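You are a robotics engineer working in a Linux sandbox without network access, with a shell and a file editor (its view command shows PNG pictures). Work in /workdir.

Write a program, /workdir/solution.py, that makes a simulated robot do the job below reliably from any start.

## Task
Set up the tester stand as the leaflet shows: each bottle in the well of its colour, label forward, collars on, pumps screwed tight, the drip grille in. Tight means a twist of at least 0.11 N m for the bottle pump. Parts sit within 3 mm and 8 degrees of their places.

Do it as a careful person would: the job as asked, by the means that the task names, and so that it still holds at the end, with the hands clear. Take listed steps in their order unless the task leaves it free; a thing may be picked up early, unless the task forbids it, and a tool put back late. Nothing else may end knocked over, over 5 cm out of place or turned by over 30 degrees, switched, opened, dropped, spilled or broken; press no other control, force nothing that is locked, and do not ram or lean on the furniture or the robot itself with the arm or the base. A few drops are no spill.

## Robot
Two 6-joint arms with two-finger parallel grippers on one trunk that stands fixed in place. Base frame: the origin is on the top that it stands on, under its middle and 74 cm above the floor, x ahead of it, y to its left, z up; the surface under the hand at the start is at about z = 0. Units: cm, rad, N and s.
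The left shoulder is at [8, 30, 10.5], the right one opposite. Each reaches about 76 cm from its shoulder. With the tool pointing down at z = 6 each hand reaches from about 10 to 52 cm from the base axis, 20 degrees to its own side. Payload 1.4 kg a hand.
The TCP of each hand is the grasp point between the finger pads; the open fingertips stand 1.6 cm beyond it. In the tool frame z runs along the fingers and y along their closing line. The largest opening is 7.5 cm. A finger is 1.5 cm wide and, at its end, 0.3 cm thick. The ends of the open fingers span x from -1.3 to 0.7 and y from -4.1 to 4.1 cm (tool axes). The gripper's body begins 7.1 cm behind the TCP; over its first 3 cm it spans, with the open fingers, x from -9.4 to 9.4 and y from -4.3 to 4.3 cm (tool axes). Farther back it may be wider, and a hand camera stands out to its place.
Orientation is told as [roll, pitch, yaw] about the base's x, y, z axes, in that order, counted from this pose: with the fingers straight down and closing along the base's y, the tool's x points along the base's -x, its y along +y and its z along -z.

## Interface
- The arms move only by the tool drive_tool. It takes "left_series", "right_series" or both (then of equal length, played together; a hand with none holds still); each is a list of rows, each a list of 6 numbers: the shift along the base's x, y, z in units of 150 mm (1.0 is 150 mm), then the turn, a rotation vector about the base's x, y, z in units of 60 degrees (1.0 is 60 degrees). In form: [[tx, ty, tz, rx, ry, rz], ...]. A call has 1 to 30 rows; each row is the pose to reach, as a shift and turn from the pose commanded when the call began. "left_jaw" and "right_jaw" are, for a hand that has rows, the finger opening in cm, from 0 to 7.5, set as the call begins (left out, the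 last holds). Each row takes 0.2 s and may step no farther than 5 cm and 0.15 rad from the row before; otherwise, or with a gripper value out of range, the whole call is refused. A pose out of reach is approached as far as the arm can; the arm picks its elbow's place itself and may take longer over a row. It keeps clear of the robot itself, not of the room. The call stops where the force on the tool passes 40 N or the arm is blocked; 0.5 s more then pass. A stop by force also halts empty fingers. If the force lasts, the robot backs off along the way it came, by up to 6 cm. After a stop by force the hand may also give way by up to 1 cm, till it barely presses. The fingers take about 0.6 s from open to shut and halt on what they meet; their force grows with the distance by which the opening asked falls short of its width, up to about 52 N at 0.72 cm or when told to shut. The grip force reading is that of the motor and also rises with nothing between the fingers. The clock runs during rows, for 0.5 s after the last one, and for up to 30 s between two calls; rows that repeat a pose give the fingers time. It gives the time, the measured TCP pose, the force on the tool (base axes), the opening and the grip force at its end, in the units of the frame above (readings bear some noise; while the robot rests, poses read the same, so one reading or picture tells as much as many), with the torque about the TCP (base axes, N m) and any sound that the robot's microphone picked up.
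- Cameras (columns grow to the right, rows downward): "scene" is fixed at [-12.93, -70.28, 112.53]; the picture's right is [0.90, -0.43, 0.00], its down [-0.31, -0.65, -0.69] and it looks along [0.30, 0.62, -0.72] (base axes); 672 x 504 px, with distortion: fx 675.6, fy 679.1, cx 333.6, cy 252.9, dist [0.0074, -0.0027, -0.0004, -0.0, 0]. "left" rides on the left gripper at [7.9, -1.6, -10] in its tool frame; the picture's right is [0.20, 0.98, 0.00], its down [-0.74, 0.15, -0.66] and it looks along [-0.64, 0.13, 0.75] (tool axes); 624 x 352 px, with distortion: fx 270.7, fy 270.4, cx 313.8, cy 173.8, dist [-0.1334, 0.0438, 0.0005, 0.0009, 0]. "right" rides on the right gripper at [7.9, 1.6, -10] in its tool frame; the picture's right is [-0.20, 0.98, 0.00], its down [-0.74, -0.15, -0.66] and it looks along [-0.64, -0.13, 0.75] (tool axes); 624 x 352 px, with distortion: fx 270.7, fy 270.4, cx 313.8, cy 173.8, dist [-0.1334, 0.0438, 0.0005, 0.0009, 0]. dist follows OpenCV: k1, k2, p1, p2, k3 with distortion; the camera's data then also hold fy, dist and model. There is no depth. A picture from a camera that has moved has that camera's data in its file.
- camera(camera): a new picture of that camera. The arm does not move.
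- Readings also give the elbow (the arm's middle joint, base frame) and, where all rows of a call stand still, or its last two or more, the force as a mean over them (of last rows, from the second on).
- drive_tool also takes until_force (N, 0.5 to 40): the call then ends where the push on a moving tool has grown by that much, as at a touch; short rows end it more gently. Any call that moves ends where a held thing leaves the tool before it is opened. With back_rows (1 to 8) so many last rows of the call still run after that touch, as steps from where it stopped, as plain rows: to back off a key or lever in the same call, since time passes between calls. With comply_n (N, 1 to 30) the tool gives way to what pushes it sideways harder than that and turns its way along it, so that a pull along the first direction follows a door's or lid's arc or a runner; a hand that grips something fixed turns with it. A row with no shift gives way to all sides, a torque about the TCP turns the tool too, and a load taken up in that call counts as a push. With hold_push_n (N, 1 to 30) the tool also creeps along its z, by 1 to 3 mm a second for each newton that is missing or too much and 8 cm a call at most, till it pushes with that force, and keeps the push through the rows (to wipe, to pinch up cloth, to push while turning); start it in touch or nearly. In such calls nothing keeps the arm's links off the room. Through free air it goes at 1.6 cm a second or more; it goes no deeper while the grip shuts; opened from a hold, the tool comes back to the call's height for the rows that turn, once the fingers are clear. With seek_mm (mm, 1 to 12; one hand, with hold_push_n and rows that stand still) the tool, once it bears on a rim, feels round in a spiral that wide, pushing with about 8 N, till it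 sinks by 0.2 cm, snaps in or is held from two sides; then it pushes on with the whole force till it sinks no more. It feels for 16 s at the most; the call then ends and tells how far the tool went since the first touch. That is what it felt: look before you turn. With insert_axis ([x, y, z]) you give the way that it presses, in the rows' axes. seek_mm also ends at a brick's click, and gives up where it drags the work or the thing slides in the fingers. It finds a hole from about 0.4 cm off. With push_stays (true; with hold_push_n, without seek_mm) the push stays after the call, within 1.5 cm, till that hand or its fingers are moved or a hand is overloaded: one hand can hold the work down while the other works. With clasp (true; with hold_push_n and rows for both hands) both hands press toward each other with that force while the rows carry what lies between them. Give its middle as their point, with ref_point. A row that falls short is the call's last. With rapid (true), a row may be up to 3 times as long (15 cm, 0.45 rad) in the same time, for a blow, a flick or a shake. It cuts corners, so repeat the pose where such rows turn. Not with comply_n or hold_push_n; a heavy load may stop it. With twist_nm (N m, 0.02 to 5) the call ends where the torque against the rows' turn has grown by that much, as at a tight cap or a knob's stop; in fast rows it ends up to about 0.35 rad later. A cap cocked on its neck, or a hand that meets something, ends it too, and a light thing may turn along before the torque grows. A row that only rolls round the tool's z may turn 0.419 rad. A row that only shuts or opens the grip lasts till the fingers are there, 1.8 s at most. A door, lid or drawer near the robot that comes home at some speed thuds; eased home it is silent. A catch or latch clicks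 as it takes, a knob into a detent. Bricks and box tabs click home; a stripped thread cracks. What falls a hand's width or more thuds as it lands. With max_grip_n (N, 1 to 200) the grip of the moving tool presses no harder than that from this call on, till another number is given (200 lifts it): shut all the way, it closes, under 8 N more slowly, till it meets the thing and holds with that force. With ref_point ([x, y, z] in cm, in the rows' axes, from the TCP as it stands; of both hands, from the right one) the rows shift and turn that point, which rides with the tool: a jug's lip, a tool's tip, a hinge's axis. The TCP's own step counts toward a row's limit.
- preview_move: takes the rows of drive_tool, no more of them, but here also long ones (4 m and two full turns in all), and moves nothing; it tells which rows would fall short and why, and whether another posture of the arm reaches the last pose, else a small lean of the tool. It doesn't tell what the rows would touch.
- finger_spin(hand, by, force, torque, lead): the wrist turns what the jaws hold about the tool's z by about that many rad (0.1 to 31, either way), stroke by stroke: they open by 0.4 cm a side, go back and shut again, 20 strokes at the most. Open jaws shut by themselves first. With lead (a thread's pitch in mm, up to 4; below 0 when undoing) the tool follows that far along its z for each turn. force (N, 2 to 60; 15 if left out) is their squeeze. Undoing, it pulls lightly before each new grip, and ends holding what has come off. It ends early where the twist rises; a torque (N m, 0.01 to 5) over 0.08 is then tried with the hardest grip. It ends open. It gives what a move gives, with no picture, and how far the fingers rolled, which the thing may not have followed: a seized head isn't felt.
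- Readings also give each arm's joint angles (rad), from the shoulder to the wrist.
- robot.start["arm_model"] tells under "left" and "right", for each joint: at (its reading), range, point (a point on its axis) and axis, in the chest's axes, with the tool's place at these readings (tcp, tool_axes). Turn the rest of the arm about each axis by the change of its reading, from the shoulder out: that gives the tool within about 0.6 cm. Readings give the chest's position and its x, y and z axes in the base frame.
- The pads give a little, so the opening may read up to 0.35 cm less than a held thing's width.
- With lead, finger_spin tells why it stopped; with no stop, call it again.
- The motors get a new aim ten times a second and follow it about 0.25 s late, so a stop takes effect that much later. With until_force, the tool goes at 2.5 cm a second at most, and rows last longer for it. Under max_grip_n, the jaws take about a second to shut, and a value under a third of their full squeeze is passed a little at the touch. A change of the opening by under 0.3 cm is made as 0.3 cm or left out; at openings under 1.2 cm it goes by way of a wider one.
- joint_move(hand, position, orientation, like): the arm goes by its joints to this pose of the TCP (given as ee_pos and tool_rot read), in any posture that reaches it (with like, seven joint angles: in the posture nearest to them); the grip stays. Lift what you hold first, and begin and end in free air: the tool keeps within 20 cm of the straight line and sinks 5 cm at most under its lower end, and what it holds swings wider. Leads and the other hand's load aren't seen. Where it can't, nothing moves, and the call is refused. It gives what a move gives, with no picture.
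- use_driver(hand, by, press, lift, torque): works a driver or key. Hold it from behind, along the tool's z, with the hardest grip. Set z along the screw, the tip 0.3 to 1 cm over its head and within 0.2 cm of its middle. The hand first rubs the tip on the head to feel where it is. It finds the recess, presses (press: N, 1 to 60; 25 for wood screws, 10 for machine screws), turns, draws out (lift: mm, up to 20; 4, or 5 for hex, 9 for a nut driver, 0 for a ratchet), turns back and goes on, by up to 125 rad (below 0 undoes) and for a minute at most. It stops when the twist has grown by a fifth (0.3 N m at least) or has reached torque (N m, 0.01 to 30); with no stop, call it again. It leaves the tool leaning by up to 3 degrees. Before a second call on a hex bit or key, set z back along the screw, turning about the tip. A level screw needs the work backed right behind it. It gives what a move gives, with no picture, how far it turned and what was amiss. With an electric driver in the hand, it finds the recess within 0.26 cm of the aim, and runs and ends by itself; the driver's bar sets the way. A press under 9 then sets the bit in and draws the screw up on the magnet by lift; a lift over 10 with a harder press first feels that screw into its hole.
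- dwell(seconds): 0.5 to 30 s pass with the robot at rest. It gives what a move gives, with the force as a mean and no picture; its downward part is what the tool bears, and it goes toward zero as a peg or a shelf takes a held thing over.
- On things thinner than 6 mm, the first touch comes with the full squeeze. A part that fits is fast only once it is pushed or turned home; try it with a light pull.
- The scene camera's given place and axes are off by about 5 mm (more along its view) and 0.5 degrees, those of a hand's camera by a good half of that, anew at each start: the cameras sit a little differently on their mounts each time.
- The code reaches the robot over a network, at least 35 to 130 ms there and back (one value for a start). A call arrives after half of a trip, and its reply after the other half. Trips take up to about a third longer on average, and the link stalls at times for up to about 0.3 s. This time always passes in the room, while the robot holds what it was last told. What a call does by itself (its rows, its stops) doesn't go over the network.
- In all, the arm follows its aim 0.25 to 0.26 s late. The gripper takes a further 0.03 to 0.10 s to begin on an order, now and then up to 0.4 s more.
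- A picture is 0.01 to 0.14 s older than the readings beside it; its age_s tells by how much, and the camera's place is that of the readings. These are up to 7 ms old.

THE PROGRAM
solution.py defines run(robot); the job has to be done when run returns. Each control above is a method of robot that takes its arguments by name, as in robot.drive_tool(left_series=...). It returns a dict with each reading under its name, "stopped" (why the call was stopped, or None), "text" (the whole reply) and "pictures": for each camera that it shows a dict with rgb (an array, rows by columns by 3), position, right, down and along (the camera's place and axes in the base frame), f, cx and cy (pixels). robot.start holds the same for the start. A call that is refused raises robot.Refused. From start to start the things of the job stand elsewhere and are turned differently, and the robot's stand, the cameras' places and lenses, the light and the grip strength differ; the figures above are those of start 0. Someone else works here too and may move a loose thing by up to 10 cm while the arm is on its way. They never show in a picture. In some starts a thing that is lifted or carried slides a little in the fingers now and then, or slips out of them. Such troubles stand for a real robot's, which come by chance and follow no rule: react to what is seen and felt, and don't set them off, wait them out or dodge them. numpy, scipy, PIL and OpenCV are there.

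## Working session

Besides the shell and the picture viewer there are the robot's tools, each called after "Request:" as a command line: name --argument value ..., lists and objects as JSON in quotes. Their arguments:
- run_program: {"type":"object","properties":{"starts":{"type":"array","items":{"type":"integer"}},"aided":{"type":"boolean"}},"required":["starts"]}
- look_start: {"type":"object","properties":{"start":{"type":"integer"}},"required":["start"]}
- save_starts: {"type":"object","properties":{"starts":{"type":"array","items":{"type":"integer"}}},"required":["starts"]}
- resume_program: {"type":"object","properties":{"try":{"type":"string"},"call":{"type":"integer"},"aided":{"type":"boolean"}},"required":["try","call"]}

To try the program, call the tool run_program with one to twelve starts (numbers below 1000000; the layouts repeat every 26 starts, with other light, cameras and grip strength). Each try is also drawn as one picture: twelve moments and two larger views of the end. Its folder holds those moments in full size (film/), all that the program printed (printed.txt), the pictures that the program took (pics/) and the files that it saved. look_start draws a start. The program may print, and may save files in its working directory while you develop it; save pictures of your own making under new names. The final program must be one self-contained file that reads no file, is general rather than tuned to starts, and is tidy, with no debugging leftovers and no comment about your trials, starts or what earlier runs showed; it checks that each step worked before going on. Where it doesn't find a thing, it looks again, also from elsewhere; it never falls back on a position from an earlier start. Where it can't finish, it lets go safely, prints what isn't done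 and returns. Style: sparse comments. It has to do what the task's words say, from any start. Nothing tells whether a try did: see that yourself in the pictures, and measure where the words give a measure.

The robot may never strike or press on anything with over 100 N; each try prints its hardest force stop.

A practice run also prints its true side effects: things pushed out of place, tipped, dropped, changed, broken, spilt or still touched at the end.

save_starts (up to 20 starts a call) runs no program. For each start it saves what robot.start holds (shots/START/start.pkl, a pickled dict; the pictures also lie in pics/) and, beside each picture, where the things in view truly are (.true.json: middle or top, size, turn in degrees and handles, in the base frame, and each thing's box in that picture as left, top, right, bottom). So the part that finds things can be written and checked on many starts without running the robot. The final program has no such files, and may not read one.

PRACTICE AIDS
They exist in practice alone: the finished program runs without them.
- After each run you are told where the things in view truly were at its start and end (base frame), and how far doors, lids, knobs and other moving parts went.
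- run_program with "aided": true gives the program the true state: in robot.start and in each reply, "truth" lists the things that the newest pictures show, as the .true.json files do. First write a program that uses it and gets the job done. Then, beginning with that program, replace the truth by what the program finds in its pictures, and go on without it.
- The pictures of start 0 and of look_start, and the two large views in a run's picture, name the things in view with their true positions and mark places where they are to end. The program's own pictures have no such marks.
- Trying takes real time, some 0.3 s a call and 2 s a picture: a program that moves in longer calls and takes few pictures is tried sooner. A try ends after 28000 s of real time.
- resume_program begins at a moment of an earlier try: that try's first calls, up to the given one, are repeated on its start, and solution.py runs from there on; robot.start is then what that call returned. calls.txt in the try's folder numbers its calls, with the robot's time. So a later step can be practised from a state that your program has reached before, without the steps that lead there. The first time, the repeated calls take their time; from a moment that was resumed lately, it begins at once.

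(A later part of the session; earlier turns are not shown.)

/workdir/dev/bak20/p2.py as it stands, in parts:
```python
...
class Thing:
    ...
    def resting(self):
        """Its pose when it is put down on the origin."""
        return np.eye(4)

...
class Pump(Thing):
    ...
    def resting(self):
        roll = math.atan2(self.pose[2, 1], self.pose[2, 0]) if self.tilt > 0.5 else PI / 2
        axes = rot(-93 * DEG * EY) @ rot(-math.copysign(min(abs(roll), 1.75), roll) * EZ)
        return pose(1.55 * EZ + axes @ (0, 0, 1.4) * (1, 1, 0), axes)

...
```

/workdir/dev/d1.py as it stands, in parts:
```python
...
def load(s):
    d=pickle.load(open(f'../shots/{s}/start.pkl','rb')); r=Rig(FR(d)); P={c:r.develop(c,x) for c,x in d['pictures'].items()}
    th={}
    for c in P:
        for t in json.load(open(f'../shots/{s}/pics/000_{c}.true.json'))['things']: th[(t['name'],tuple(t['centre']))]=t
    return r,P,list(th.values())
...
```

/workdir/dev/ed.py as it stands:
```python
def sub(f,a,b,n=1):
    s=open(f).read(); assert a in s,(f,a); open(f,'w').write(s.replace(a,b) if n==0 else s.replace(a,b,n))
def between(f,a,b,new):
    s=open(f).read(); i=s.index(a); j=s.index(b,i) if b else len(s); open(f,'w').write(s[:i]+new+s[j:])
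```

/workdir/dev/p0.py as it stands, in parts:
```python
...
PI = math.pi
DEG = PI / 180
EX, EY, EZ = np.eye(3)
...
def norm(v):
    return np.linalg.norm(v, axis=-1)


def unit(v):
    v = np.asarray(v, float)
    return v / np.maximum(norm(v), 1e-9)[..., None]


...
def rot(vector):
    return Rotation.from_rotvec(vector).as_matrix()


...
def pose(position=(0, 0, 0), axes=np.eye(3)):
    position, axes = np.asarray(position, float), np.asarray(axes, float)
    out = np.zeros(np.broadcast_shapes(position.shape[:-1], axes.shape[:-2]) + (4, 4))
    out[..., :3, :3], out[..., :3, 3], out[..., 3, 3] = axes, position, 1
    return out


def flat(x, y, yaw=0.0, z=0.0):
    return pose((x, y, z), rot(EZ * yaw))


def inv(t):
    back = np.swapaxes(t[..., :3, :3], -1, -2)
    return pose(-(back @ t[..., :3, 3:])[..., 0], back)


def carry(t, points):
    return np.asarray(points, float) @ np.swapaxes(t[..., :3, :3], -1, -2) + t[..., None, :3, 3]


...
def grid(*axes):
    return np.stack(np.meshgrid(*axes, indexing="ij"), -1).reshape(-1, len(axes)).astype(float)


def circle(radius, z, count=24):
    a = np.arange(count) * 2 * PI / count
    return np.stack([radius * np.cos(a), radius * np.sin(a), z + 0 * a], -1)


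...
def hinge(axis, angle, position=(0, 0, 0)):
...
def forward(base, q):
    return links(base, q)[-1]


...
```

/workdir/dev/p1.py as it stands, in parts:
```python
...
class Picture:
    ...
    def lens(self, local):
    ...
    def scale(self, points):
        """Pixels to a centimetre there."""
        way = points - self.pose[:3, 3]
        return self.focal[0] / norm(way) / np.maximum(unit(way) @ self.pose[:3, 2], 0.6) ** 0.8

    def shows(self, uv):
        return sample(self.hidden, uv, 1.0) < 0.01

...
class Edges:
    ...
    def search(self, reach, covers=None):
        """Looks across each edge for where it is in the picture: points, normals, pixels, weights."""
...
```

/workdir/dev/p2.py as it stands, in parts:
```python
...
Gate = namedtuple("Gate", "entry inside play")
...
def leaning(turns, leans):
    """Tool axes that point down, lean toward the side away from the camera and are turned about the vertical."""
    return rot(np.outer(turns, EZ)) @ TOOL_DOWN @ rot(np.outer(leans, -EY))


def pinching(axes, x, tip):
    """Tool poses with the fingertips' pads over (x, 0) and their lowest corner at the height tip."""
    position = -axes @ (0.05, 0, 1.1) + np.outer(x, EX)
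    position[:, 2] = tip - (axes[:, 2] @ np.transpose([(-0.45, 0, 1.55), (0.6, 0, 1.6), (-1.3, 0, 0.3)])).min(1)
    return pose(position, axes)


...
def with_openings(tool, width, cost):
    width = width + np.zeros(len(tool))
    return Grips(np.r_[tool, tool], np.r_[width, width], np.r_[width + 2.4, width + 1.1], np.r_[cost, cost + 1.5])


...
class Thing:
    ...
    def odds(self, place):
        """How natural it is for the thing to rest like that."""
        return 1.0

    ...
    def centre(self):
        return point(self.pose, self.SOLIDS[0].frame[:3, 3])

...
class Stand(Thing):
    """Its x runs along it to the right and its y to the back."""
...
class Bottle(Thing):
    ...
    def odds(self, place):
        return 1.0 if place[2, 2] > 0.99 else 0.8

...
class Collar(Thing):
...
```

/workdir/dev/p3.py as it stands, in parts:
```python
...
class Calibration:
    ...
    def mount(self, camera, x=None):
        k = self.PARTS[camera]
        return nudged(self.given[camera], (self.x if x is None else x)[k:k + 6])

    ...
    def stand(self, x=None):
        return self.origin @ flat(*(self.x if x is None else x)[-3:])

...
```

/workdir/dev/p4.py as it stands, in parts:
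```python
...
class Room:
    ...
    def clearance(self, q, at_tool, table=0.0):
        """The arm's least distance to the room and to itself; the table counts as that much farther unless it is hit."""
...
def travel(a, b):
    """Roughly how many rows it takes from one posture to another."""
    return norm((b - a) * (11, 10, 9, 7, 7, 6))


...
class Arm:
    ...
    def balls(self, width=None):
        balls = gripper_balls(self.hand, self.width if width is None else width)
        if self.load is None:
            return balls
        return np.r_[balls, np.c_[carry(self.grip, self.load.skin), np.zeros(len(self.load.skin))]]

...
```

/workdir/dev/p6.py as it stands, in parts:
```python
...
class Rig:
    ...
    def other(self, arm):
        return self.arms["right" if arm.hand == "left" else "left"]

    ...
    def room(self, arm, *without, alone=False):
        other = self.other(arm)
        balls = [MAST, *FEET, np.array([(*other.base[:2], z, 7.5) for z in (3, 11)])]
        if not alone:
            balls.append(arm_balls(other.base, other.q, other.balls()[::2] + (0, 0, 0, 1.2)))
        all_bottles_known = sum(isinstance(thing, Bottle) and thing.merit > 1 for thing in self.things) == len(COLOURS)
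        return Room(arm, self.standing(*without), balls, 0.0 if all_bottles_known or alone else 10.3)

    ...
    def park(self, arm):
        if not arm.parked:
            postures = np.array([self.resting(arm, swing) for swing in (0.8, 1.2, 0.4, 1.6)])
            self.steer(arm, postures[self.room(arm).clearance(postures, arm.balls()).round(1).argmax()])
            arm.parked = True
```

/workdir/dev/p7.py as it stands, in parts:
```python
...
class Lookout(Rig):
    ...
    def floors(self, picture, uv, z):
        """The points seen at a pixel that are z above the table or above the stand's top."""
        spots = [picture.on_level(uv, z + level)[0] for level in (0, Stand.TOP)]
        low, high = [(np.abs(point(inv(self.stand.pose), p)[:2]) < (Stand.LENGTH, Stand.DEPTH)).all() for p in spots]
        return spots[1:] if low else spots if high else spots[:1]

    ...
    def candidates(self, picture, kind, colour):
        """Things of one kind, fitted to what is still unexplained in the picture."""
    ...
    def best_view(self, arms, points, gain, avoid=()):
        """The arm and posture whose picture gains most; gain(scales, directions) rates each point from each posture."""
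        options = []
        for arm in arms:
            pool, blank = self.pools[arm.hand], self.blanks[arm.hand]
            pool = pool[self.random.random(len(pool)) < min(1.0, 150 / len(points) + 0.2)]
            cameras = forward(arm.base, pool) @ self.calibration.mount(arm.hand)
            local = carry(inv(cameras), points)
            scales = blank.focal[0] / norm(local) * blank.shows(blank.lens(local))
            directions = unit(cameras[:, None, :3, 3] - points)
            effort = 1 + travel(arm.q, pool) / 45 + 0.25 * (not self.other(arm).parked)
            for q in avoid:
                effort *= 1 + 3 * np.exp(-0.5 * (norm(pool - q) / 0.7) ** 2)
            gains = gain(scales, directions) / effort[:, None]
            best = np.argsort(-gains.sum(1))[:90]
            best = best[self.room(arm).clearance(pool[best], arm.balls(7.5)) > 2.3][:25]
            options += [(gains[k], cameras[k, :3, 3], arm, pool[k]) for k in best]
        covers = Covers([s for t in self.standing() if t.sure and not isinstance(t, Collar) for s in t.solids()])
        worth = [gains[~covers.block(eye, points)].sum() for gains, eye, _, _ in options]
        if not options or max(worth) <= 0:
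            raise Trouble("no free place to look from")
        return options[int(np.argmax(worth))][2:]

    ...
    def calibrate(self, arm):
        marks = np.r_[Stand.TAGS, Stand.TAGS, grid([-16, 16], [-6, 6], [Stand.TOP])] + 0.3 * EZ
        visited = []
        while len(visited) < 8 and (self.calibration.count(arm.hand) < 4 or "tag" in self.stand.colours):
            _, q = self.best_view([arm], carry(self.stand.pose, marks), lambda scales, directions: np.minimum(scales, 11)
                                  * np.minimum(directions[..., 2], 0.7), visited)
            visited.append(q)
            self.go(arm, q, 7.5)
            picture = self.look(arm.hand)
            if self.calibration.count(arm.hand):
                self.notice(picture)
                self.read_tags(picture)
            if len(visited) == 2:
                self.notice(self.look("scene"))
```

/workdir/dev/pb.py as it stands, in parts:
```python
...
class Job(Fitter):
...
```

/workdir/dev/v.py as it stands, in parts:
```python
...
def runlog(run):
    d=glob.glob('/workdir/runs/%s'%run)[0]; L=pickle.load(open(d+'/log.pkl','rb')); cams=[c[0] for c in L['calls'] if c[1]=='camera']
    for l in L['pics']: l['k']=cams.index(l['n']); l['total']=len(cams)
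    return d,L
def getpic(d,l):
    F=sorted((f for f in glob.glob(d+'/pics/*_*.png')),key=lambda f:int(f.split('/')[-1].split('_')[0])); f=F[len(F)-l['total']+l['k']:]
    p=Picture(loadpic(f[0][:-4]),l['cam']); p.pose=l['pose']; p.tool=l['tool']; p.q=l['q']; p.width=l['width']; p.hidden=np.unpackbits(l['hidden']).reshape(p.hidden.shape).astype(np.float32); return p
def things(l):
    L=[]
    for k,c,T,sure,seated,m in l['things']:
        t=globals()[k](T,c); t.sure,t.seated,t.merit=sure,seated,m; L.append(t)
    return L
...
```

View /tmp/a.png

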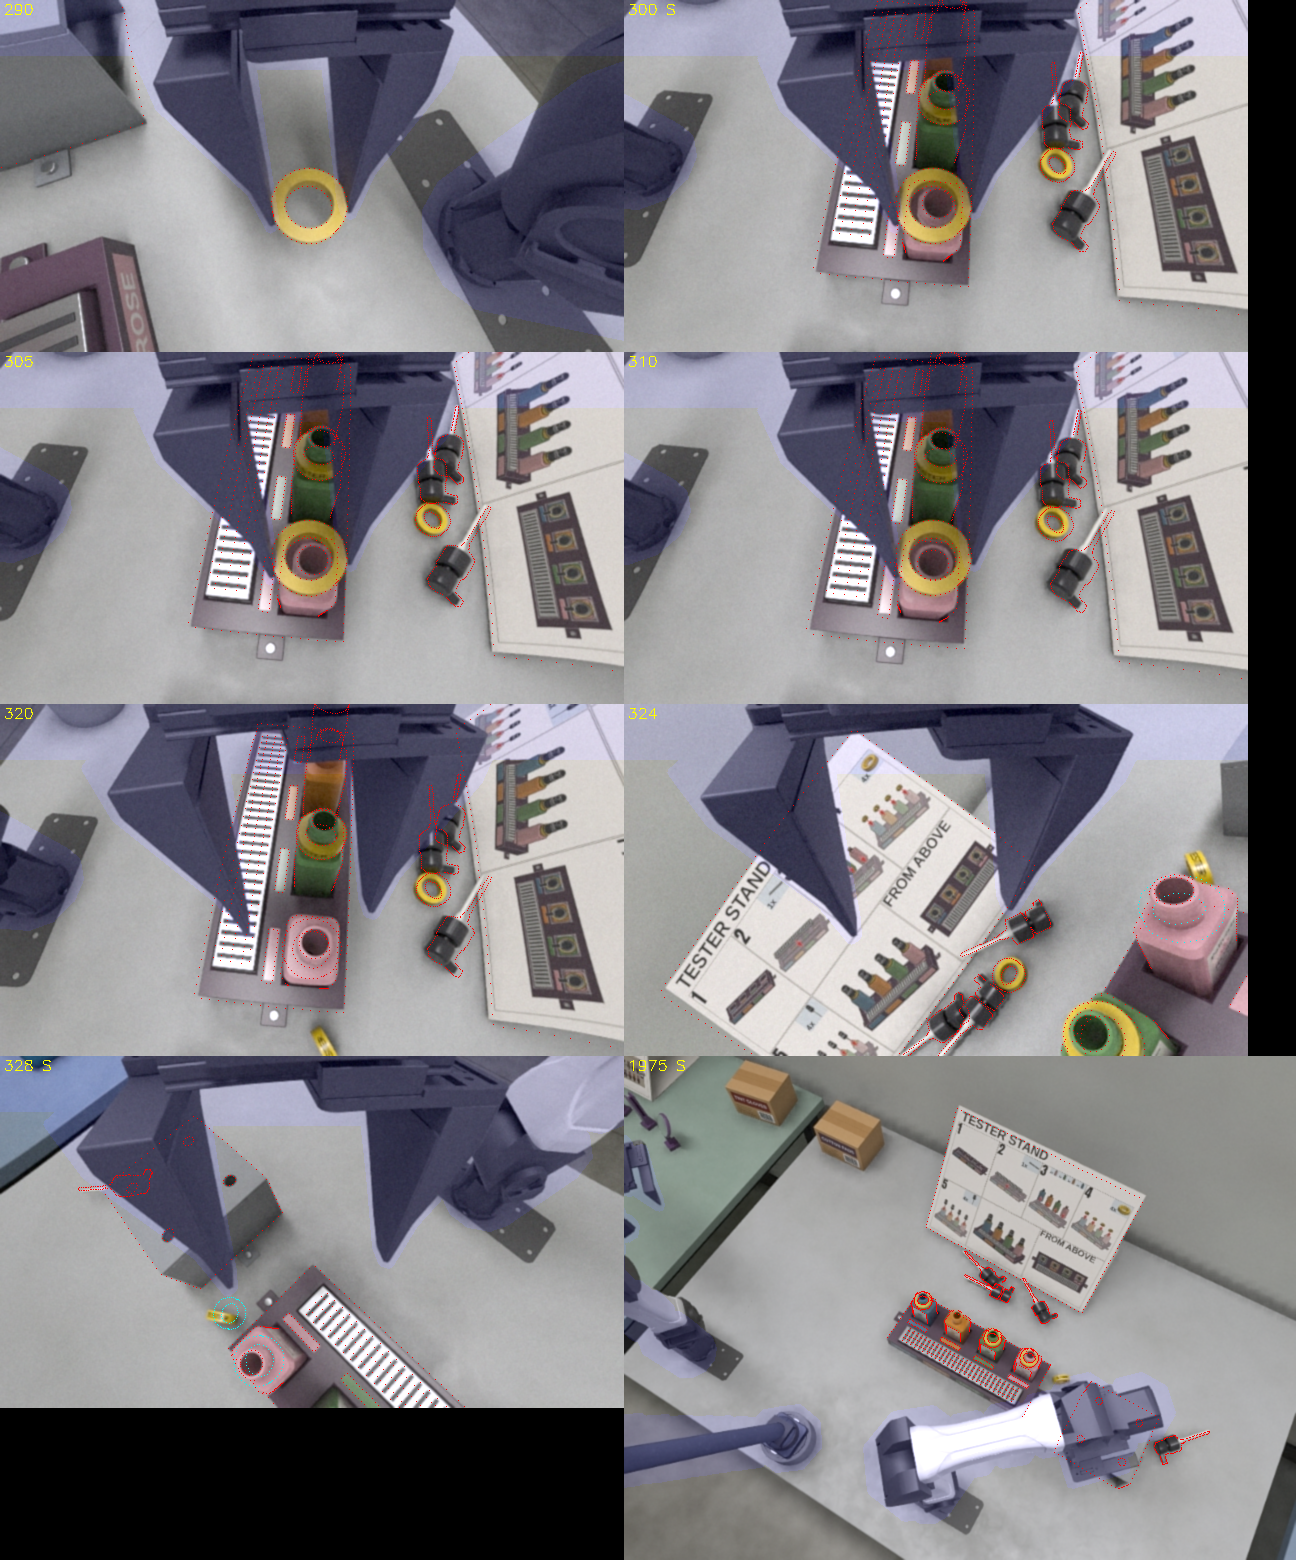

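```bash
cd /workdir/dev; sed -n '/^class Bottle/,/^class Pump/p' p2.py; sed -n '/^def collar_guesses\|^def guess_collar/,/^def /p' p5.py; grep -n "^def \|^GUESSES" p5.py
```

```text
class Bottle(Thing):
    """It stands on its origin, with the label toward -y; a face with more of its tint than BARE has no label."""

    SHOULDER, MOUTH, GATES, BACK, LEGIBLE = 9.0, 11.4, (Gate(2.4, 0.2, 0.3),), 6.5, 0.7
    BARE = {"blue": 0.09, "orange": 0.26, "green": 0.15, "pink": 0.15}
    SOLIDS = block(2.3, 1.8, 0, SHOULDER, 0.55), drum(1.1, SHOULDER, MOUTH)
    BODY = np.r_[octagon(2.26, 1.75, 0), octagon(2.26, 1.75, 8.63), octagon(2.0, 1.5, SHOULDER - 0.03)]
    NECK = np.r_[circle(1.04, SHOULDER), circle(1.04, 10.2)]
    THREAD = np.r_[circle(1.08, 10.2), circle(1.08, 11.2), circle(0.93, MOUTH)]
    LABEL = grid([-1.7, 1.7], [-1.75], [2.52, 7.92])

    def draw(self, edges):
        paint, facing = "any " + self.colour, unit(edges.eye - np.outer([5, self.SHOULDER, self.MOUTH], EZ))

        def plain(points):
            return ((points[:, 2] > 2.8) | (not self.seated)) & ((points[:, 2] < 8.9) | (abs(facing[1, 2] - 0.15) > 0.15))

        edges.outline(self.BODY, paint, 0.35, behind=[self.NECK, self.THREAD], keep=plain)
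        edges.outline(self.THREAD, paint, 0.2, behind=[self.BODY, self.NECK])
        edges.outline(self.NECK, paint, 0.2, behind=[self.BODY, self.THREAD])
        if facing[0, 1] < -0.3:
            edges.outline(self.LABEL, paint, 0.5, hole=True, keep=plain)
        if facing[2, 2] > 0.3 and norm(edges.eye) < 60:
            edges.outline(circle(0.8, self.MOUTH), "shade", 0.25)

    def variants(self, place):
        return [place @ flat(0, 0, yaw) for yaw in np.arange(1, 10) * PI / 5]

    def odds(self, place):
        return 1.0 if place[2, 2] > 0.99 else 0.8

    @property
    def ready(self):
        return self.label > self.LEGIBLE

    def rests(self):
        return np.array([np.eye(4), self.laid_down()][:1 + (self.tilt > 1.2)])

    def grips(self):
        widest = 135 if self.tilt > 1.2 else 90
        turn, lean = grid(np.arange(4) * PI / 2, np.arange(-widest, widest + 1, 9) * DEG).T
        narrow = np.abs(np.sin(turn)) < 0.5
        body = with_openings(pose((0, 0, 6.5), leaning(turn, lean)), np.where(narrow, 3.6, 4.6),
                             np.minimum(2 * (lean - 0.35) ** 2, 7) + 0.4 * narrow)
        turn, lean = grid(np.arange(18) * PI / 9, np.array([66, 80, 86]) * DEG).T
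        axes, farthest = leaning(turn, lean), lean > 83 * DEG
        tool = pose(np.outer(10.4 + 0.2 * farthest, EZ) - axes @ PADS, axes) @ pose(np.outer(-0.23 * farthest, EZ))
        neck = with_openings(tool, 2.2, 4 + 3 * farthest)
        return joined(body, neck)


class Collar(Thing):
    SOLIDS, GATES, RELEASE = (drum(1.8, 0, 1),), (Gate(2.4, 1.55, 0.2),), 0.25
    SPREAD = (1.5, 1.5, 0.2, 0.02, 0.02, 0.01)
    OUTSIDE, BORE = np.r_[circle(1.79, 0, 32), circle(1.79, 1, 32)], (circle(1.2, 0, 32), circle(1.2, 1, 32))

    def draw(self, edges):
        edges.outline(self.OUTSIDE, "any yellow", 0.25)
        for ring, other in (self.BORE, self.BORE[::-1]):
            edges.outline(ring, "any yellow", 0.25, inside=[other], hole=True)

    def grips(self):
        turn, lean = grid(np.arange(24) * PI / 12, np.arange(-30, 41, 10) * DEG).T
        return with_openings(pinching(leaning(turn, lean), 0 * turn, 0.1), 3.5, 3.5 * lean ** 2)


class Grille(Thing):
    TOP, SLOTS, GATES = 1.4, np.arange(-13.0, 14), (Gate(0.6, -0.3, 0.22),)
    SPREAD, FINEST, PROUD = (0.3, 0.3, 0.3, 0.012, 0.012, 0.03), 2, 0.33
    SOLIDS = (block(14, 1.8, 0, TOP),)

    def draw(self, edges):
        if unit(edges.eye - self.TOP * EZ)[2] > 0.12:
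            edges.rectangles(grid(self.SLOTS, [0], [self.TOP]), 0.21, 1.5, "shade")

    def odds(self, place):
        return 1.0 if place[2, 2] > 0.9995 else 0.85

    @property
    def ready(self):
        return abs(self.pose[2, 1]) < 0.5

    def rests(self):
        """One that stands on its edge is put down so far tilted that it falls flat."""
        axes = rot(0 * EX if self.ready else math.copysign(0.7, self.pose[2, 1]) * EX)
        return pose(-(self.skin @ axes[2]).min() * EZ, axes)[None]

    def grips(self):
        turn, lean, x = grid([0, PI], np.arange(-32, 33, 8) * DEG, [-4, -2, 0, 2, 4]).T
        cost = 10 * lean ** 2 + 0.2 * (x - 1.5 * np.cos(turn)) ** 2
        if self.ready:
            return with_openings(pinching(leaning(turn, lean), x, 0.65), 3.6, cost)
        up = np.sign(self.pose[2, 1])
        edge = pose((0, -1.8 * up, self.TOP / 2), rot(-up * PI / 2 * EX))
        return with_openings(edge @ pinching(leaning(turn, lean), x, 2.0), self.TOP, cost)


class Pump(Thing):
def guess_collars(picture, free, colour, floors):
    for uv in blobs(picture, "yellow", free, 0.5, (0.6, 30)):
        yield [pose(spot + shift - 0.6 * EZ) for spot in floors(picture, uv, 0.6)
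               for shift in np.r_[[0 * EX], circle(1.3, 0, 4)]], Collar.SPREAD


def pump_attitudes(turns, slopes, rolls):
9:def fit_thing(thing, picture, starts, spread, reach, covers=None, prior=None):
29:def blobs(picture, paint, free, z, areas):
43:def spot_stand(picture):
62:def guess_bottles(picture, free, colour, floors):
78:def guess_collars(picture, free, colour, floors):
84:def pump_attitudes(turns, slopes, rolls):
90:def from_above(picture, step, z):
96:def guess_pumps(picture, free, colour, floors):
123:def slot_contrast(picture, places, slots, rows):
131:def best_run(gains, reach):
138:def strip_contrast(picture, place, slots):
148:def count_slots(picture, place, covers):
172:def best_striped(picture, place, steps, rows, lengthwise):
181:def align_grille(picture, place, sideways=0.3, turn=0.025, lengthwise=0, depth=1.2):
195:def grille_on_edge(picture, place):
206:def guess_grilles(picture, free, colour, floors):
235:GUESSES = {Bottle: guess_bottles, Collar: guess_collars, Pump: guess_pumps, Grille: guess_grilles}
238:def label_evidence(picture, bottle, covers):
254:def spout_turn(picture, place, others):
```

```bash
cd /workdir/dev; cat p8.py
```

```text
# ---------------------------------------------------------------- planning moves

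# grip is the tool's pose in the thing's frame, target the thing's pose in the stand's frame
Move = namedtuple("Move", "cost thing arm grip opening width target final")
LIFT, HOP, RAKE = 3.5 * EZ, 3.0, 12.0
# things are put down only well within the table's edges: this part of it, in the stand's frame
WORKPLACE = np.array([(-48, -31), (46, 24)])


def outward(arm, thing):
    return math.atan2(*(thing.centre - arm.base)[1::-1])


def stations(thing, tools, rise):
    """The tool at the thing, backed off it, and lifting it."""
    return np.array([tools, tools @ pose((0, 0, -thing.BACK)), shifted(tools, rise)])


def reach(arm, thing, tools, rise):
    """The postures at the stations, and what it costs to be so near the joints' ends and so far off the readings."""
    q, margin = arm.solve(stations(thing, tools, rise))
    margin = np.where(np.abs(q - q[0]).max((0, -1)) < 1.0, margin.min(0), -1)
    cost = 0.12 / np.maximum(margin, 0.01) + 0.3 * np.maximum(np.abs(q[0, ..., 4]) - 0.9, 0)
    within = margin > 0.05
    misread = norm((tools[within] - forward(BASES[arm.hand], q[0][within] - arm.zeros))[:, :3, 3])
    cost[within] += 12 * np.maximum(misread - 3.5, 0)
    return q, np.where(within, cost, np.inf)


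def tightness(room, q, opening, leeway):
    """What it costs to have so little room at the stations, and something between the camera and the fingers."""
    arm = room.arm
    balls, gap = gripper_balls(arm.hand, opening), np.full(q.shape[1], FAR)
    for postures in (q[0], q[1], (q[0] + q[1]) / 2, q[2], (q[0] + q[2]) / 2):
        free = gap > 0.1
        gap[free] = np.minimum(gap[free], room.clearance(postures[free], balls, 0.75) + leeway[free])
    sight = np.linspace(balls[-1] * (1, 1, 1, 0.5), (0, 0, 4.5, 0), 8)[1:-2]
    blind = room.gaps(moved_balls(forward(arm.base, q[1]), sight)) < 0
    guard = Room(None, [], TRUNK).gaps(moved_balls(forward(BASES[arm.hand], q - arm.zeros), balls)).min(0)
    return np.where(gap > 0.1, 0.8 / np.clip(gap, 0.1, 1.5) - 0.53 + 3 * blind + 5 * np.maximum(2.5 - guard, 0), np.inf)


def chain_costs(costs, stops, taking, lying, holding):
    """The least costs, from given ones on, of having a thing lie at each place and of having it in each hold."""
    for _ in range(3):
        holding = np.minimum(holding, (lying[:, None] + costs).min(0) + taking)
        lying = np.minimum(lying, (holding + costs).min(1) + stops)
    return lying, holding


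class Planner(Lookout):
    """Chooses arms and grips, and spots on the table where a thing is put down to be taken anew."""

    def holder(self, thing):
        return next((arm for arm in self.arms.values() if arm.load is thing), None)

    def spots(self, thing, count):
        """Free places on the bare table, and what each costs for being near other things."""
        cells = self.cells[self.random.integers(len(self.cells), size=6 * count)]
        cells = cells + self.random.uniform(-1.7, 1.7, cells.shape)
        holder = self.holder(thing)
        rests = np.r_[thing.rests(), [thing.laid_down()]] if holder and holder.setbacks > 5 else thing.rests()
        rests = self.random.choice(rests, len(cells))
        places = hinge(2, self.random.uniform(-PI, PI, len(cells)), cells * (1, 1, 0)) @ rests
        points = carry(places, thing.skin[::1 + len(thing.skin) // 16])
        local = carry(inv(self.stand.pose), points)[..., :2]
        reaches = np.min([norm(points[..., :2] - base[:2]).mean(1) for base in BASES.values()], 0)
        clear = Room(None, [], TRUNK).gaps(np.insert(points, 3, 5.0, -1)) > 0
        keep = np.flatnonzero(self.is_bare(points).all(1) & clear & (reaches < 54)
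                              & ((local > WORKPLACE[0]) & (local < WORKPLACE[1])).all((1, 2)))[:3 * count]
        gaps = self.gaps(thing, places[keep], self.standing(thing))
        costs = 0.8 * (FAR - gaps) + 0.15 * np.maximum(reaches[keep] - 42, 0)
        for other in self.loose(thing):
            costs += 4 * other.hindered * (norm(places[keep, :3, 3] - other.centre) < 19)
        if holder and holder.setbacks > 2:
            costs += 0.2 * norm(places[keep, :2, 3] - holder.tool[:2, 3])
        return places[keep][gaps > 1.2][:count], costs[gaps > 1.2][:count]

    def evolve(self, low, high, rate):
        """Tries many sets of numbers within bounds and varies the best; gives those in order, with their ratings."""
        tries = self.random.uniform(low, high, (40000, len(low)))
        for blur in (0.05, 0.04, 0.03, 0.02, 0.015, 0.01, 0):
            worth = rate(tries)
            order = np.argsort(-worth)[:30]
            best, worth = tries[order], worth[order]
            tries = np.repeat(best, 20, 0)
            tries = np.clip(tries + self.random.normal(0, blur, tries.shape) * (high - low), low, high)
        return best, worth

    def odd_grips(self, thing, arm, shaft):
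        """A few grips round a shaft, from whatever side leaves the hand most room."""
        room, itself = self.room(arm, thing, alone=True), Room(None, [thing], [])
        balls = gripper_balls(arm.hand, shaft.opening)
        room.ground, rise = self.level(thing), self.way_out(thing)

        def own_gaps(tries):
            tools, squared = (thing.pose @ round_shaft(shaft, *(tries * (1, 1, 1, askew)).T) for askew in (1, 0))
            sweeps = [moved_balls(tools @ pose(-back * EZ), balls) for back in (0, 1.5, 3)]
            shut = moved_balls(squared, finger_balls(shaft.width + 0.5))
            return np.min([itself.gaps(sweep) for sweep in sweeps + [shut]], 0)

        def rate(tries):
            q, costs = reach(arm, thing, thing.pose @ round_shaft(shaft, *tries.T), rise)
            keep, worth = np.flatnonzero(np.isfinite(costs))[:1000], np.full(len(tries), -np.inf)
            worth[keep] = np.min([room.clearance(postures, balls, 0.75) for postures in q[:, keep]], 0).clip(max=1)
            clash = np.minimum(own_gaps(tries[keep]) - 0.2, 0)
            worth[keep] += 4 * clash - 0.6 * np.abs(tries[keep, 3]) - 0.05 * costs[keep]
            return worth

        best, worth = self.evolve(*np.array([(0, -4, -3.3, -0.55), (shaft.length, 4, 3.3, 0.55)]), rate)
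        best = best[np.isfinite(worth) & (own_gaps(best) > 0.08)][:3]
        return Grips(round_shaft(shaft, *best.T),
                     *(np.full(len(best), value) for value in (shaft.width, shaft.opening, 7.0)))

    def rake_for(self, thing, arm):
        """The tool's pose with the shut fingers' tips just over a thing's far edge, and the shift that draws it nearer."""
        room, balls, others = self.room(arm, thing, alone=True), gripper_balls(arm.hand, 0), self.standing(thing)
        away, outline = outward(arm, thing), corners(thing.solids()[0]) - thing.centre

        def strokes(turn, lean, roll, way):
            axes, back = leaning(away + turn, lean) @ rot(np.outer(roll, EZ)), rot(np.outer(away + way, EZ)) @ EX
            past = np.quantile(back @ outline.T, 0.75, axis=1, keepdims=True) + 0.8
            return pose(thing.top + past * back - axes @ (0, 0, 1.5), axes), -RAKE * back

        def rate(tries):
            tools, shifts = strokes(*tries.T)
            path = [shifted(tools, share * shifts - 0.5 * EZ) for share in (0, 0.25, 0.5, 0.75, 1)]
            q, margin = arm.solve(np.array(path + [shifted(tools, 0.25 * shifts + LIFT), shifted(tools, -1.3 * EZ)]))
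            keep, worth = np.flatnonzero(margin.min(0) > 0.05)[:1000], np.full(len(tries), -np.inf)
            hand = np.min([room.clearance(postures, balls, 0.75) for postures in q[:-1, keep]], 0)
            load = np.min([self.gaps(thing, shifted(thing.pose, share * shifts[keep]), others)
                           for share in (0.3, 0.5, 0.7, 1)], 0)
            leeway = np.minimum(3 * margin.min(0)[keep], 0.3)
            worth[keep] = np.interp(hand, (-9, 0.2, 1), (-18, 0.4, 0.8)) + np.minimum(load, 0.7) + leeway
            return worth - 1.5 * tries[:, 1] - 0.6 * tries[:, 3] ** 2

        best, worth = self.evolve(*np.array([(-1.2, 0.6, -2, -1.2), (1.2, 1.3, 2, 1.2)]), rate)
        if worth[0] < -2.8 - 2 * thing.daring:
            raise Trouble(f"the {thing} is out of reach")
        return [each[0] for each in strokes(*best[:1].T)]

    def catches(self, thing, grips):
        """Whether each grip would catch another thing between the fingers as well."""
        room, gaps = Room(None, self.loose(thing), []), np.zeros(len(grips.width))
        for width in set(grips.width):
            own = grips.width == width
            gaps[own] = room.gaps(moved_balls(thing.pose @ grips.tool[own], finger_balls(max(width - 1, 0))))
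        return gaps < -0.05 - thing.daring

    def first_move(self, thing, grips, seats, spots, spot_costs, aside):
        """The first move of the cheapest chain to a seat; room for the hand is checked only where a good chain needs it."""
        holder, arms = self.holder(thing), list(self.arms.values())
        if holder:
            grips = joined(with_openings(inv(holder.grip)[None], holder.width, np.zeros(1)), grips)
        places, count = np.r_[[thing.pose], seats, spots], len(grips.cost)
        sizes = 1, len(seats), len(spots)
        rises = np.repeat([self.way_out(thing), thing.hover * EZ, LIFT], sizes, 0)[:, None]
        tools = shifted(places, np.outer(np.repeat([0, 0.3, 0], sizes), EZ))[:, None] @ grips.tool
        q, costs = zip(*(reach(arm, thing, tools, rises) for arm in arms))
        q, costs = np.concatenate(q, 2), np.concatenate(costs, 1)
        costs[1:1 + len(seats)] += np.tile(thing.seat_costs(grips.tool), 2)
        repeats = np.zeros((2, count))
        for arm, tool in thing.tried:
            repeats[arms.index(arm)] += np.exp(-norm(displacement(tool, tools[0]) / np.repeat([3, 0.4], 3)) ** 2)
        costs[0] += np.where((repeats < 2.3) & ~self.catches(thing, grips), 4 * repeats, np.inf).ravel()
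        rooms = [self.room(arm, thing, alone=True) for arm in arms]
        taking = np.tile(HOP + grips.cost, 2)
        stops = np.r_[np.inf, np.full(len(seats), np.inf), spot_costs]
        start, held = np.repeat([np.inf if holder else 0, np.inf, np.inf], sizes), np.full(2 * count, np.inf)
        if holder:
            held[arms.index(holder) * count + np.arange(2)] = grips.cost[:2]
        ends = np.repeat([np.inf, 0, 20 if aside else np.inf], sizes)
        known = np.isinf(costs)
        for _ in range(60):
            before, into = chain_costs(costs, stops, taking, start, held)
            after, onward = chain_costs(costs, stops, taking, ends, np.full(2 * count, np.inf))
            after[1:1 + len(seats)] = np.inf if aside else 0
            first = held if holder else costs[0] + taking
            totals = first + costs + after[:, None]
            i, j = np.unravel_index(totals.argmin(), totals.shape)
            if np.isinf(totals[i, j]):
                return None
            through = costs + np.minimum(before[:, None] + onward, into + after[:, None])
            through[0, j] = through[i, j] = 0
            through[known] = np.inf
            if through.min() > totals[i, j] + 1e-6 or (known[[0, i], j].all() and i <= len(seats)):
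                break
            cheapest = np.argsort(through, axis=None)[:min(150, np.isfinite(through).sum())]
            rows, holds = np.unravel_index(cheapest, costs.shape)
            known[rows, holds] = True
            for side, opening in set(zip(holds // count, grips.opening[holds % count])):
                own = (holds // count == side) & (grips.opening[holds % count] == opening)
                for level, daring, part in ((self.level(thing), thing.daring, own & (rows == 0)),
                                            (0.0, 0.0, own & (rows > 0))):
                    rooms[side].ground = level
                    costs[rows[part], holds[part]] += tightness(rooms[side], q[:, rows[part], holds[part]], opening,
                                                                daring + 0.35 * np.isfinite(held[holds[part]]))
        else:
            return None
        grip = [column[j % count] for column in (grips.tool, grips.opening, grips.width)]
        return Move(totals[i, j], thing, arms[j // count], *grip, inv(self.stand.pose) @ places[i], i <= len(seats))

    def level(self, thing):
        """The table's height as the pictures of a thing on it give it."""
        return min(carry(thing.pose, thing.skin)[:, 2].min(), 0.0)

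    def way_out(self, thing):
        """The shift that brings the thing free: upward, or sideways from under the rack."""
        if isinstance(thing, Pump) and thing.tilt < 0.5 and thing.pose[2, 3] > 6:
            return thing.hover * EZ
        inward = min(((base - thing.centre) * (1, 1, 0) for base in BASES.values()), key=norm)
        lift = LIFT + unit(inward) * np.clip(0.2 * (norm(inward) - 60), 0, 1.2)
        if self.gaps(thing, shifted(thing.pose, lift)[None], self.fixtures)[0] > -0.7:
            return lift
        shifts = np.concatenate([circle(radius, 0.5, 24) for radius in range(2, 12)])
        places = shifted(thing.pose, shifts)
        gaps = (np.minimum(self.gaps(thing, places, self.fixtures), 0.7)
                + np.minimum(self.gaps(thing, places, self.standing(thing)), 0))
        return shifts[np.argmax(gaps - 0.1 * norm(shifts))]

    def brushed(self, move, margin):
        """The loose things that the arm comes so near to at the ends of a move."""
        thing, arm = move.thing, move.arm
        tools = np.r_[stations(thing, thing.pose @ move.grip, self.way_out(thing)),
                      [self.stand.pose @ move.target @ move.grip]]
        balls = arm_balls(arm.base, arm.solve(tools[:3 + move.final])[0], gripper_balls(arm.hand, move.opening))
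        return [other for other in self.loose(thing) if Room(None, [other], []).gaps(balls).min() < margin]

    def plan(self, thing, seats, aside=False):
        """A move that brings the thing to one of the seats or nearer to it; aside, only to a spot where it can wait."""
        others = self.loose(thing)
        if not aside:
            seats = seats[self.gaps(thing, seats, others) > 0.25]
        if not len(seats):
            return None
        grips, holder = thing.grips(), self.holder(thing)
        move = None if aside else self.first_move(thing, grips, seats, seats[:0], [], aside)
        for last in (False, True):
            if last and not move and not holder and thing.failures and thing.SHAFTS and not thing.remote:
                grips = joined(grips, *(self.odd_grips(thing, arm, shaft) for arm in self.arms.values()
                                        for shaft in thing.SHAFTS))
                aside = True
            if move is None or (move.final and move.cost > (6 if holder else 6 + HOP)):
                move = self.first_move(thing, grips, seats, *self.spots(thing, 110000 // len(grips.cost)), aside) or move
        if move and not holder:
            covered = self.gaps(thing, shifted(thing.pose, np.outer([1.0, 2.0, 3.0], EZ)), others).min() < -0.1
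            move = move._replace(cost=move.cost + 6 * covered + 2 * thing.failures)
        return move
```

```bash
cd /workdir/dev; cat > /tmp/k.py <<'EOF'
import glob,re,collections,numpy as np,sys
R=collections.defaultdict(list)
for f in sorted(glob.glob('/workdir/runs/03[6-9]_*/out.txt')+glob.glob('/workdir/runs/04*_*/out.txt')):
    kind=None;S=[]
    for l in open(f):
        m=re.search(r'PUT (?:\w+ )?(collar|pump|bottle|grille) .*(FINAL|spot)',l)
        if m: kind=m.group(1) if m.group(2)=='FINAL' else None; S=[]
        m=re.search(r'sink (\S+) (\w+) \((\S+) (\S+) (\S+)\|',l)
        if m and kind: S.append((float(m.group(1)),m.group(2),float(m.group(5))))
        m=re.search(r'SEAT .* (True|False|None)',l)
        if m and kind and S: R[kind].append((S[-1][2],m.group(1),f.split('/')[-2],S[-3:],l.split()[0])); kind=None
for k,v in R.items():
    h=np.array([x[0] for x in v]); print(k,len(v),np.percentile(h,[1,10,50,90,99]).round(2),collections.Counter(x[1] for x in v))
    lim=np.percentile(h,50)+.5
    for x in sorted(v,key=lambda x:-x[0])[:9]:
        if x[0]>lim: print('   ',x)
EOF
python /tmp/k.py | cut -c1-170; sed -n '/^class Pump/,/^class Stand/p' p2.py | head -40
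```

```text
grille 52 [-0.05 -0.02  0.07  0.3   0.33] Counter({'True': 44, 'False': 8})
bottle 186 [-0.36 -0.18 -0.06  0.09  0.45] Counter({'True': 174, 'False': 12})
    (0.53, 'True', '041_start2015', [(0.2, 'True', 0.56), (-0.3, 'False', 0.53)], '#186')
    (0.53, 'True', '043_start3013', [(0.2, 'False', 0.63), (0.2, 'True', 0.6), (-0.3, 'False', 0.53)], '#246')
collar 180 [-0.02  0.12  0.28  0.46  0.68] Counter({'True': 172, 'False': 7, 'None': 1})
    (1.79, 'None', '043_start3012', [(1.6, 'True', 1.83), (0.2, 'False', 1.79)], '#320')
    (0.97, 'True', '037_start2015', [(1.6, 'True', 1.49), (0.2, 'False', 0.97)], '#546')
pump 176 [-0.4  -0.08  0.04  0.2   0.32] Counter({'True': 165, 'None': 11})
class Pump(Thing):
    """Its origin is under the cap, with the head toward +z and the spout toward +x."""

    TIP, REST, GATES = -7.1, 10.5, (Gate(8.0, 4.8, 0.6), Gate(0.9, -0.2, 0.22))
    THREAD, wound, tight, begun_anew = 730 * DEG, 0.0, False, False
    SHAFTS = (Shaft(pose(0.6 * EZ), 2.9, 3.04, 4.3), Shaft(pose(-6.2 * EZ), 4.0, 0.44, 2.1),
              Shaft(hinge(1, PI / 2, (1.9, 0, 3.72)), 0.7, 0.73, 2.0))
    SPREAD, FAINT, ASTRAY, PROUD = (1.2, 1.2, 0.6, 0.14, 0.14, 0.14), 0.43, 1.1, 1.4
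    SOLIDS = (drum(1.52, 0, 1.85), drum(1.35, 1.85, 4.25), block(0.375, 0.36, 1.05, 2.95, at=hinge(1, PI / 2, 3.725 * EZ)),
              drum(0.42, -1.6, 0), drum(0.22, TIP, -1.6))
    CAP = np.r_[circle(1.54, 0), circle(1.54, 1.85)]
    HEAD = np.r_[circle(1.35, 2.45), circle(1.35, 3.9), circle(1.05, 4.25)]
    SPOUT = grid([1.2, 2.95], [-0.36, 0.36], [3.35, 4.1])
    HOUSING = np.r_[circle(0.42, 0, 12), circle(0.42, -1.2, 12), circle(0.22, -1.8, 12)]
    TUBE = np.r_[circle(0.22, -2, 12), circle(0.22, TIP + 0.4, 12), circle(0.15, TIP, 12)]

    def draw(self, edges):
        edges.outline(self.CAP, "ink", 0.25, behind=[self.HEAD, self.HOUSING, self.SPOUT])
        edges.outline(self.HEAD, "ink", 0.25, behind=[self.CAP, self.SPOUT])
        edges.outline(self.SPOUT, "ink", 0.2, behind=[self.HEAD, self.CAP])
        if not self.seated:
            paint = "pale" if abs(self.pose[2, 2]) < 0.62 else "grey"
            edges.outline(self.TUBE, paint, 0.3, behind=[self.CAP, self.HEAD, self.HOUSING])
            edges.outline(self.HOUSING, paint, 0.2, behind=[self.CAP, self.HEAD, self.TUBE])
            if unit(edges.eye)[2] < -0.25 and norm(edges.eye) < 25:
                edges.outline(circle(1.2, 0), "shade", 0.25, behind=[self.HOUSING])

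    def variants(self, place):
        return [place @ flat(0, 0, roll) for roll in np.arange(1, 7) * 2 * PI / 7]

    def odds(self, place):
        level = math.exp(-0.5 * ((place[2, 3] - 1.65) / 0.5) ** 2 - 0.5 * ((place[2, 2] + 0.06) / 0.12) ** 2)
        spout = point(place, (2.95, 0, 3.7))[2] - min(place[2, 3] - 1.55, 0)
        return 0.6 if place[2, 2] < -0.9 else (0.82 + 0.18 * level) * np.interp(spout, (-0.9, -0.2), (0.6, 1))

    @property
    def lying(self):
        return abs(self.pose[2, 2]) < 0.88

    def rests(self):
```

```bash
cd /workdir/dev; cat > /tmp/e.py <<'EOF'
from ed import *
sub('p2.py','''(Gate(2.4, 1.55, 0.2),), 0.25''','''(Gate(2.4, 0.75, 0.2),), 0.25''')
between('p2.py','''    def grips(self):
        turn, lean = grid(np.arange(24) * PI / 12, np.arange(-30, 41, 10)''','''

class Grille''','''    def odds(self, place):
        return 1.0 if abs(place[2, 2]) > 0.88 else 0.6

    @property
    def ready(self):
        return abs(self.pose[2, 2]) > 0.88

    @property
    def edge(self):
        """For one that stands on its edge, a frame at its middle with x along its axis and z up."""
        up = unit(self.pose[2, :3] * (1, 1, 0))
        return pose(0.5 * EZ, np.c_[EZ, np.cross(up, EZ), up])

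    def rests(self):
        """One that stands on its edge is put down so far tilted that it falls flat."""
        if self.ready:
            return super().rests()
        return pose(1.5 * EZ, rot(np.outer([-0.9, 0.9], EY))) @ inv(self.edge)

    def grips(self):
        turn, lean = grid(np.arange(24) * PI / 12 if self.ready else [0, PI], np.arange(-30, 41, 10) * DEG).T
        tool = pinching(leaning(turn, lean), 0 * turn, 0.1 if self.ready else -0.6)
        return with_openings(tool if self.ready else self.edge @ tool, 3.5, 3.5 * lean ** 2)
''')
sub('p5.py','''               for shift in np.r_[[0 * EX], circle(1.3, 0, 4)]], Collar.SPREAD
''','''               for shift in np.r_[[0 * EX], circle(1.3, 0, 4)]], Collar.SPREAD
        yield [hinge(2, yaw, spot) @ hinge(1, PI / 2, -0.5 * EX) for spot in floors(picture, uv, 1.8)
               for yaw in np.arange(5) * PI / 5], Collar.SPREAD[:5] + (0.3,)
''')
sub('p7.py','''            best = np.argsort(-gains.sum(1))[:90]
            best = best[self.room(arm).clearance(pool[best], arm.balls(7.5)) > 2.3][:25]
            options += [(gains[k], cameras[k, :3, 3], arm, pool[k]) for k in best]
''','''            for best in np.array_split(np.argsort(-gains.sum(1)), 1 + len(pool) // 90):
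                best = best[self.room(arm).clearance(pool[best], arm.balls(7.5)) > 2.3][:25]
                options += [(gains[k], cameras[k, :3, 3], arm, pool[k]) for k in best]
                if len(best) > 5:
                    break
''')
sub('p7.py','''        visited = []
        while len(visited) < 8''','''        visited = []
        self.park(self.other(arm))
        while len(visited) < 8''')
EOF
PYTHONPATH=.:$PYTHONPATH python /tmp/e.py; awk 'length>124' p?.py; grep -n "^def hinge" -A6 p0.py; grep -n "^def flat" -A3 p0.py; ls ../shots | tr '\n' ' '
cat > /tmp/a1.py <<'EOF'
from v import *
class R:
    Refused=Exception
    def __init__(s,st): s.start=st
d,L=runlog('043_start3032'); l=L['pics'][-1]; TH=things(l)
j=Job(R(pickle.load(open('../shots/16/start.pkl','rb')))); j.calibration.x=l['x']; j.stand,j.fixtures,j.things=TH[0],TH[1:5],TH[5:]
j.arms['left'].reading=l['q']; a=j.arms['right']; a.reading=j.resting(a,1.6)
b=getpic(d,l); b.hidden[:]=0; b.hidden[290:]=1
marks=carry(j.stand.pose,np.r_[Stand.TAGS, Stand.TAGS, grid([-16, 16], [-6, 6], [Stand.TOP])] + 0.3 * EZ)
pool=j.pools['right']; cams=forward(a.base,pool)@j.calibration.mount('right'); local=carry(inv(cams),marks)
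sc=b.focal[0]/norm(local)*b.shows(b.lens(local)); g=(np.minimum(sc,11)*np.minimum(unit(cams[:,None,:3,3]-marks)[...,2],.7)).sum(1)/(1+travel(a.q,pool)/45)
best=np.argsort(-g)[:90]
print('free with other arm where it is',(j.room(a).clearance(pool[best],a.balls(7.5))>2.3).sum())
j.arms['left'].reading=j.resting(j.arms['left'],.8)
print('free with it parked',(j.room(a).clearance(pool[best],a.balls(7.5))>2.3).sum())
EOF
PYTHONPATH=.:$PYTHONPATH python /tmp/a1.py
```

```text
137:def hinge(axis, angle, position=(0, 0, 0)):
138-    i, j = (axis + 1) % 3, (axis + 2) % 3
139-    out = np.zeros(np.shape(angle) + (4, 4))
140-    out[..., i, i] = out[..., j, j] = np.cos(angle)
141-    out[..., j, i], out[..., i, j] = np.sin(angle), -np.sin(angle)
142-    out[..., axis, axis] = out[..., 3, 3] = 1
143-    out[..., :3, 3] = position
54:def flat(x, y, yaw=0.0, z=0.0):
55-    return pose((x, y, z), rot(EZ * yaw))
56-
57-
0 1 10 1000 1001 1002 1003 1004 1005 1006 1007 1008 1009 1010 1011 1012 1013 1014 1015 1016 1017 1018 1019 1020 1021 1022 1023 1024 1025 1026 1027 1028 1029 1030 1031 1032 1033 1034 1035 1036 1037 1038 1039 1040 1041 1042 1043 1044 1045 1046 1047 1048 1049 1050 1051 1052 1053 1054 1055 1056 1057 1058 1059 1060 1061 1062 1063 1064 1065 1066 1067 1068 1069 1070 1071 1072 1073 1074 1075 1076 1077 11 12 13 14 15 16 17 18 19 2 20 21 22 23 24 25 3 39 4 5 51 6 7 8 9 free with other arm where it is 0
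free with it parked 73
```

```bash
cd /workdir/dev; cat > /tmp/a2.py <<'EOF'
from v import *
class R:
    Refused=Exception
    def __init__(s,st): s.start=st
j=Job(R(pickle.load(open('../shots/16/start.pkl','rb'))))
for run,lo,hi,mx in [('043_start3012',320,520,40),('043_start3010',0,70,14),('043_start3011',0,70,14),('043_start3029',0,70,14),('043_start77',0,70,14),('043_start3002',0,70,14)]:
    d,L=runlog(run); print(run); n=0
    for l in L['pics']:
        if not lo<=l['n']<=hi or 'things' not in l or len(l['things'])<5: continue
        n+=1
        if n>mx: break
        TH=things(l); j.stand,j.fixtures,j.things=TH[0],TH[1:5],[t for t in TH[5:] if not isinstance(t,Collar) or lo]
        p=getpic(d,l); C=sorted(j.candidates(p,Collar,None),key=lambda c:-c[0].merit); kept=[]
        for t,f in C:
            if any(norm(t.centre-o.centre)<2.8 for o in kept): continue
            kept.append(t)
            if not t.ready or (lo and norm(t.centre-(38.8,-41.8,1.7))<5):
                T=[x for x in l['truth'] if 'collar' in x['name']]; x=min(T,key=lambda x:norm(t.centre-x['centre'])) if T else None
                print('  ',l['n'],l['cam'],'edge' if not t.ready else 'flat',t.centre.round(1),'axis %.0f'%(math.atan2(t.pose[1,2],t.pose[0,2])/DEG%180),'q %.2f sh %.2f m %.1f sc %.0f'%(f.quality,f.share,t.merit,p.scale(t.centre)),x and 'true d %.1f tilt %d'%(norm(t.centre-x['centre']),x['tilt']))
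EOF
PYTHONPATH=.:$PYTHONPATH timeout 560 python /tmp/a2.py | head -70
```

```text
043_start3012
   320 right edge [ 38.8 -41.5   1.7] axis 36 q 0.97 sh 0.58 m 3.9 sc 12 true d 0.3 tilt 90
   324 right edge [ 38.6 -41.8   1.8] axis 34 q 0.96 sh 0.53 m 3.6 sc 12 true d 0.2 tilt 90
   326 scene edge [ 38.5 -41.9   1.8] axis 30 q 0.87 sh 0.40 m 0.9 sc 5 true d 0.3 tilt 90
   328 right edge [ 38.7 -41.9   1.6] axis 35 q 0.88 sh 1.00 m 4.2 sc 9 true d 0.1 tilt 90
   330 right edge [ 38.9 -42.    1.6] axis 35 q 0.86 sh 1.00 m 3.8 sc 9 true d 0.2 tilt 90
   336 right edge [ 38.7 -41.6   1.8] axis 32 q 0.98 sh 0.30 m 1.1 sc 6 true d 0.2 tilt 90
   338 right edge [ 38.7 -41.9   1.6] axis 35 q 0.88 sh 0.98 m 5.5 sc 12 true d 0.2 tilt 90
   354 right edge [ 38.8 -41.8   1.6] axis 35 q 0.82 sh 1.00 m 4.6 sc 11 true d 0.1 tilt 90
   356 right edge [ 38.9 -41.9   1.5] axis 35 q 0.80 sh 1.00 m 4.4 sc 11 true d 0.2 tilt 90
   359 right edge [ 38.9 -41.9   1.5] axis 35 q 0.81 sh 1.00 m 4.5 sc 11 true d 0.3 tilt 90
   364 right edge [ 38.8 -41.8   1.7] axis 36 q 0.81 sh 1.00 m 4.2 sc 11 true d 0.0 tilt 90
   366 scene edge [ 37.9 -42.2   1.8] axis 150 q 0.81 sh 0.28 m 0.5 sc 5 true d 1.0 tilt 90
   368 right edge [ 38.9 -42.    1.6] axis 35 q 0.87 sh 1.00 m 6.3 sc 14 true d 0.3 tilt 90
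   373 right edge [ 38.8 -41.8   1.6] axis 36 q 0.83 sh 1.00 m 3.4 sc 8 true d 0.1 tilt 90
   389 right edge [ 38.8 -41.6   1.8] axis 29 q 0.99 sh 0.30 m 1.1 sc 6 true d 0.2 tilt 90
   391 right edge [ 38.7 -41.9   1.6] axis 35 q 0.89 sh 1.00 m 5.7 sc 12 true d 0.2 tilt 90
   397 right flat [ 39.3 -41.4   0.5] axis 22 q 0.82 sh 0.95 m 4.9 sc 8 true d 1.4 tilt 90
   399 right edge [ 38.8 -42.    1.7] axis 35 q 0.88 sh 1.00 m 6.5 sc 16 true d 0.2 tilt 90
   407 scene edge [ 38.8 -41.8   1.8] axis 43 q 0.88 sh 0.17 m 0.4 sc 5 true d 0.1 tilt 90
   409 right edge [ 38.8 -41.9   1.6] axis 35 q 0.96 sh 1.00 m 7.6 sc 14 true d 0.1 tilt 90
   417 right edge [ 38.8 -42.1   1.8] axis 35 q 0.97 sh 1.00 m 7.2 sc 13 true d 0.3 tilt 90
043_start3010
043_start3011
   33 left edge [ 40.8 -26.7   1.7] axis 66 q 0.40 sh 0.71 m 0.4 sc 6 true d 2.6 tilt 0
043_start3029
   27 left edge [43.9 -4.5  1.7] axis 174 q 0.45 sh 0.70 m 0.7 sc 9 true d 2.8 tilt 0
   29 left edge [46.  -5.1  1.8] axis 43 q 0.44 sh 0.78 m 0.6 sc 7 true d 1.4 tilt 0
043_start77
   32 scene edge [17.9 13.9  1.8] axis 100 q 0.78 sh 0.21 m 0.2 sc 3 true d 4.2 tilt 0
043_start3002
```

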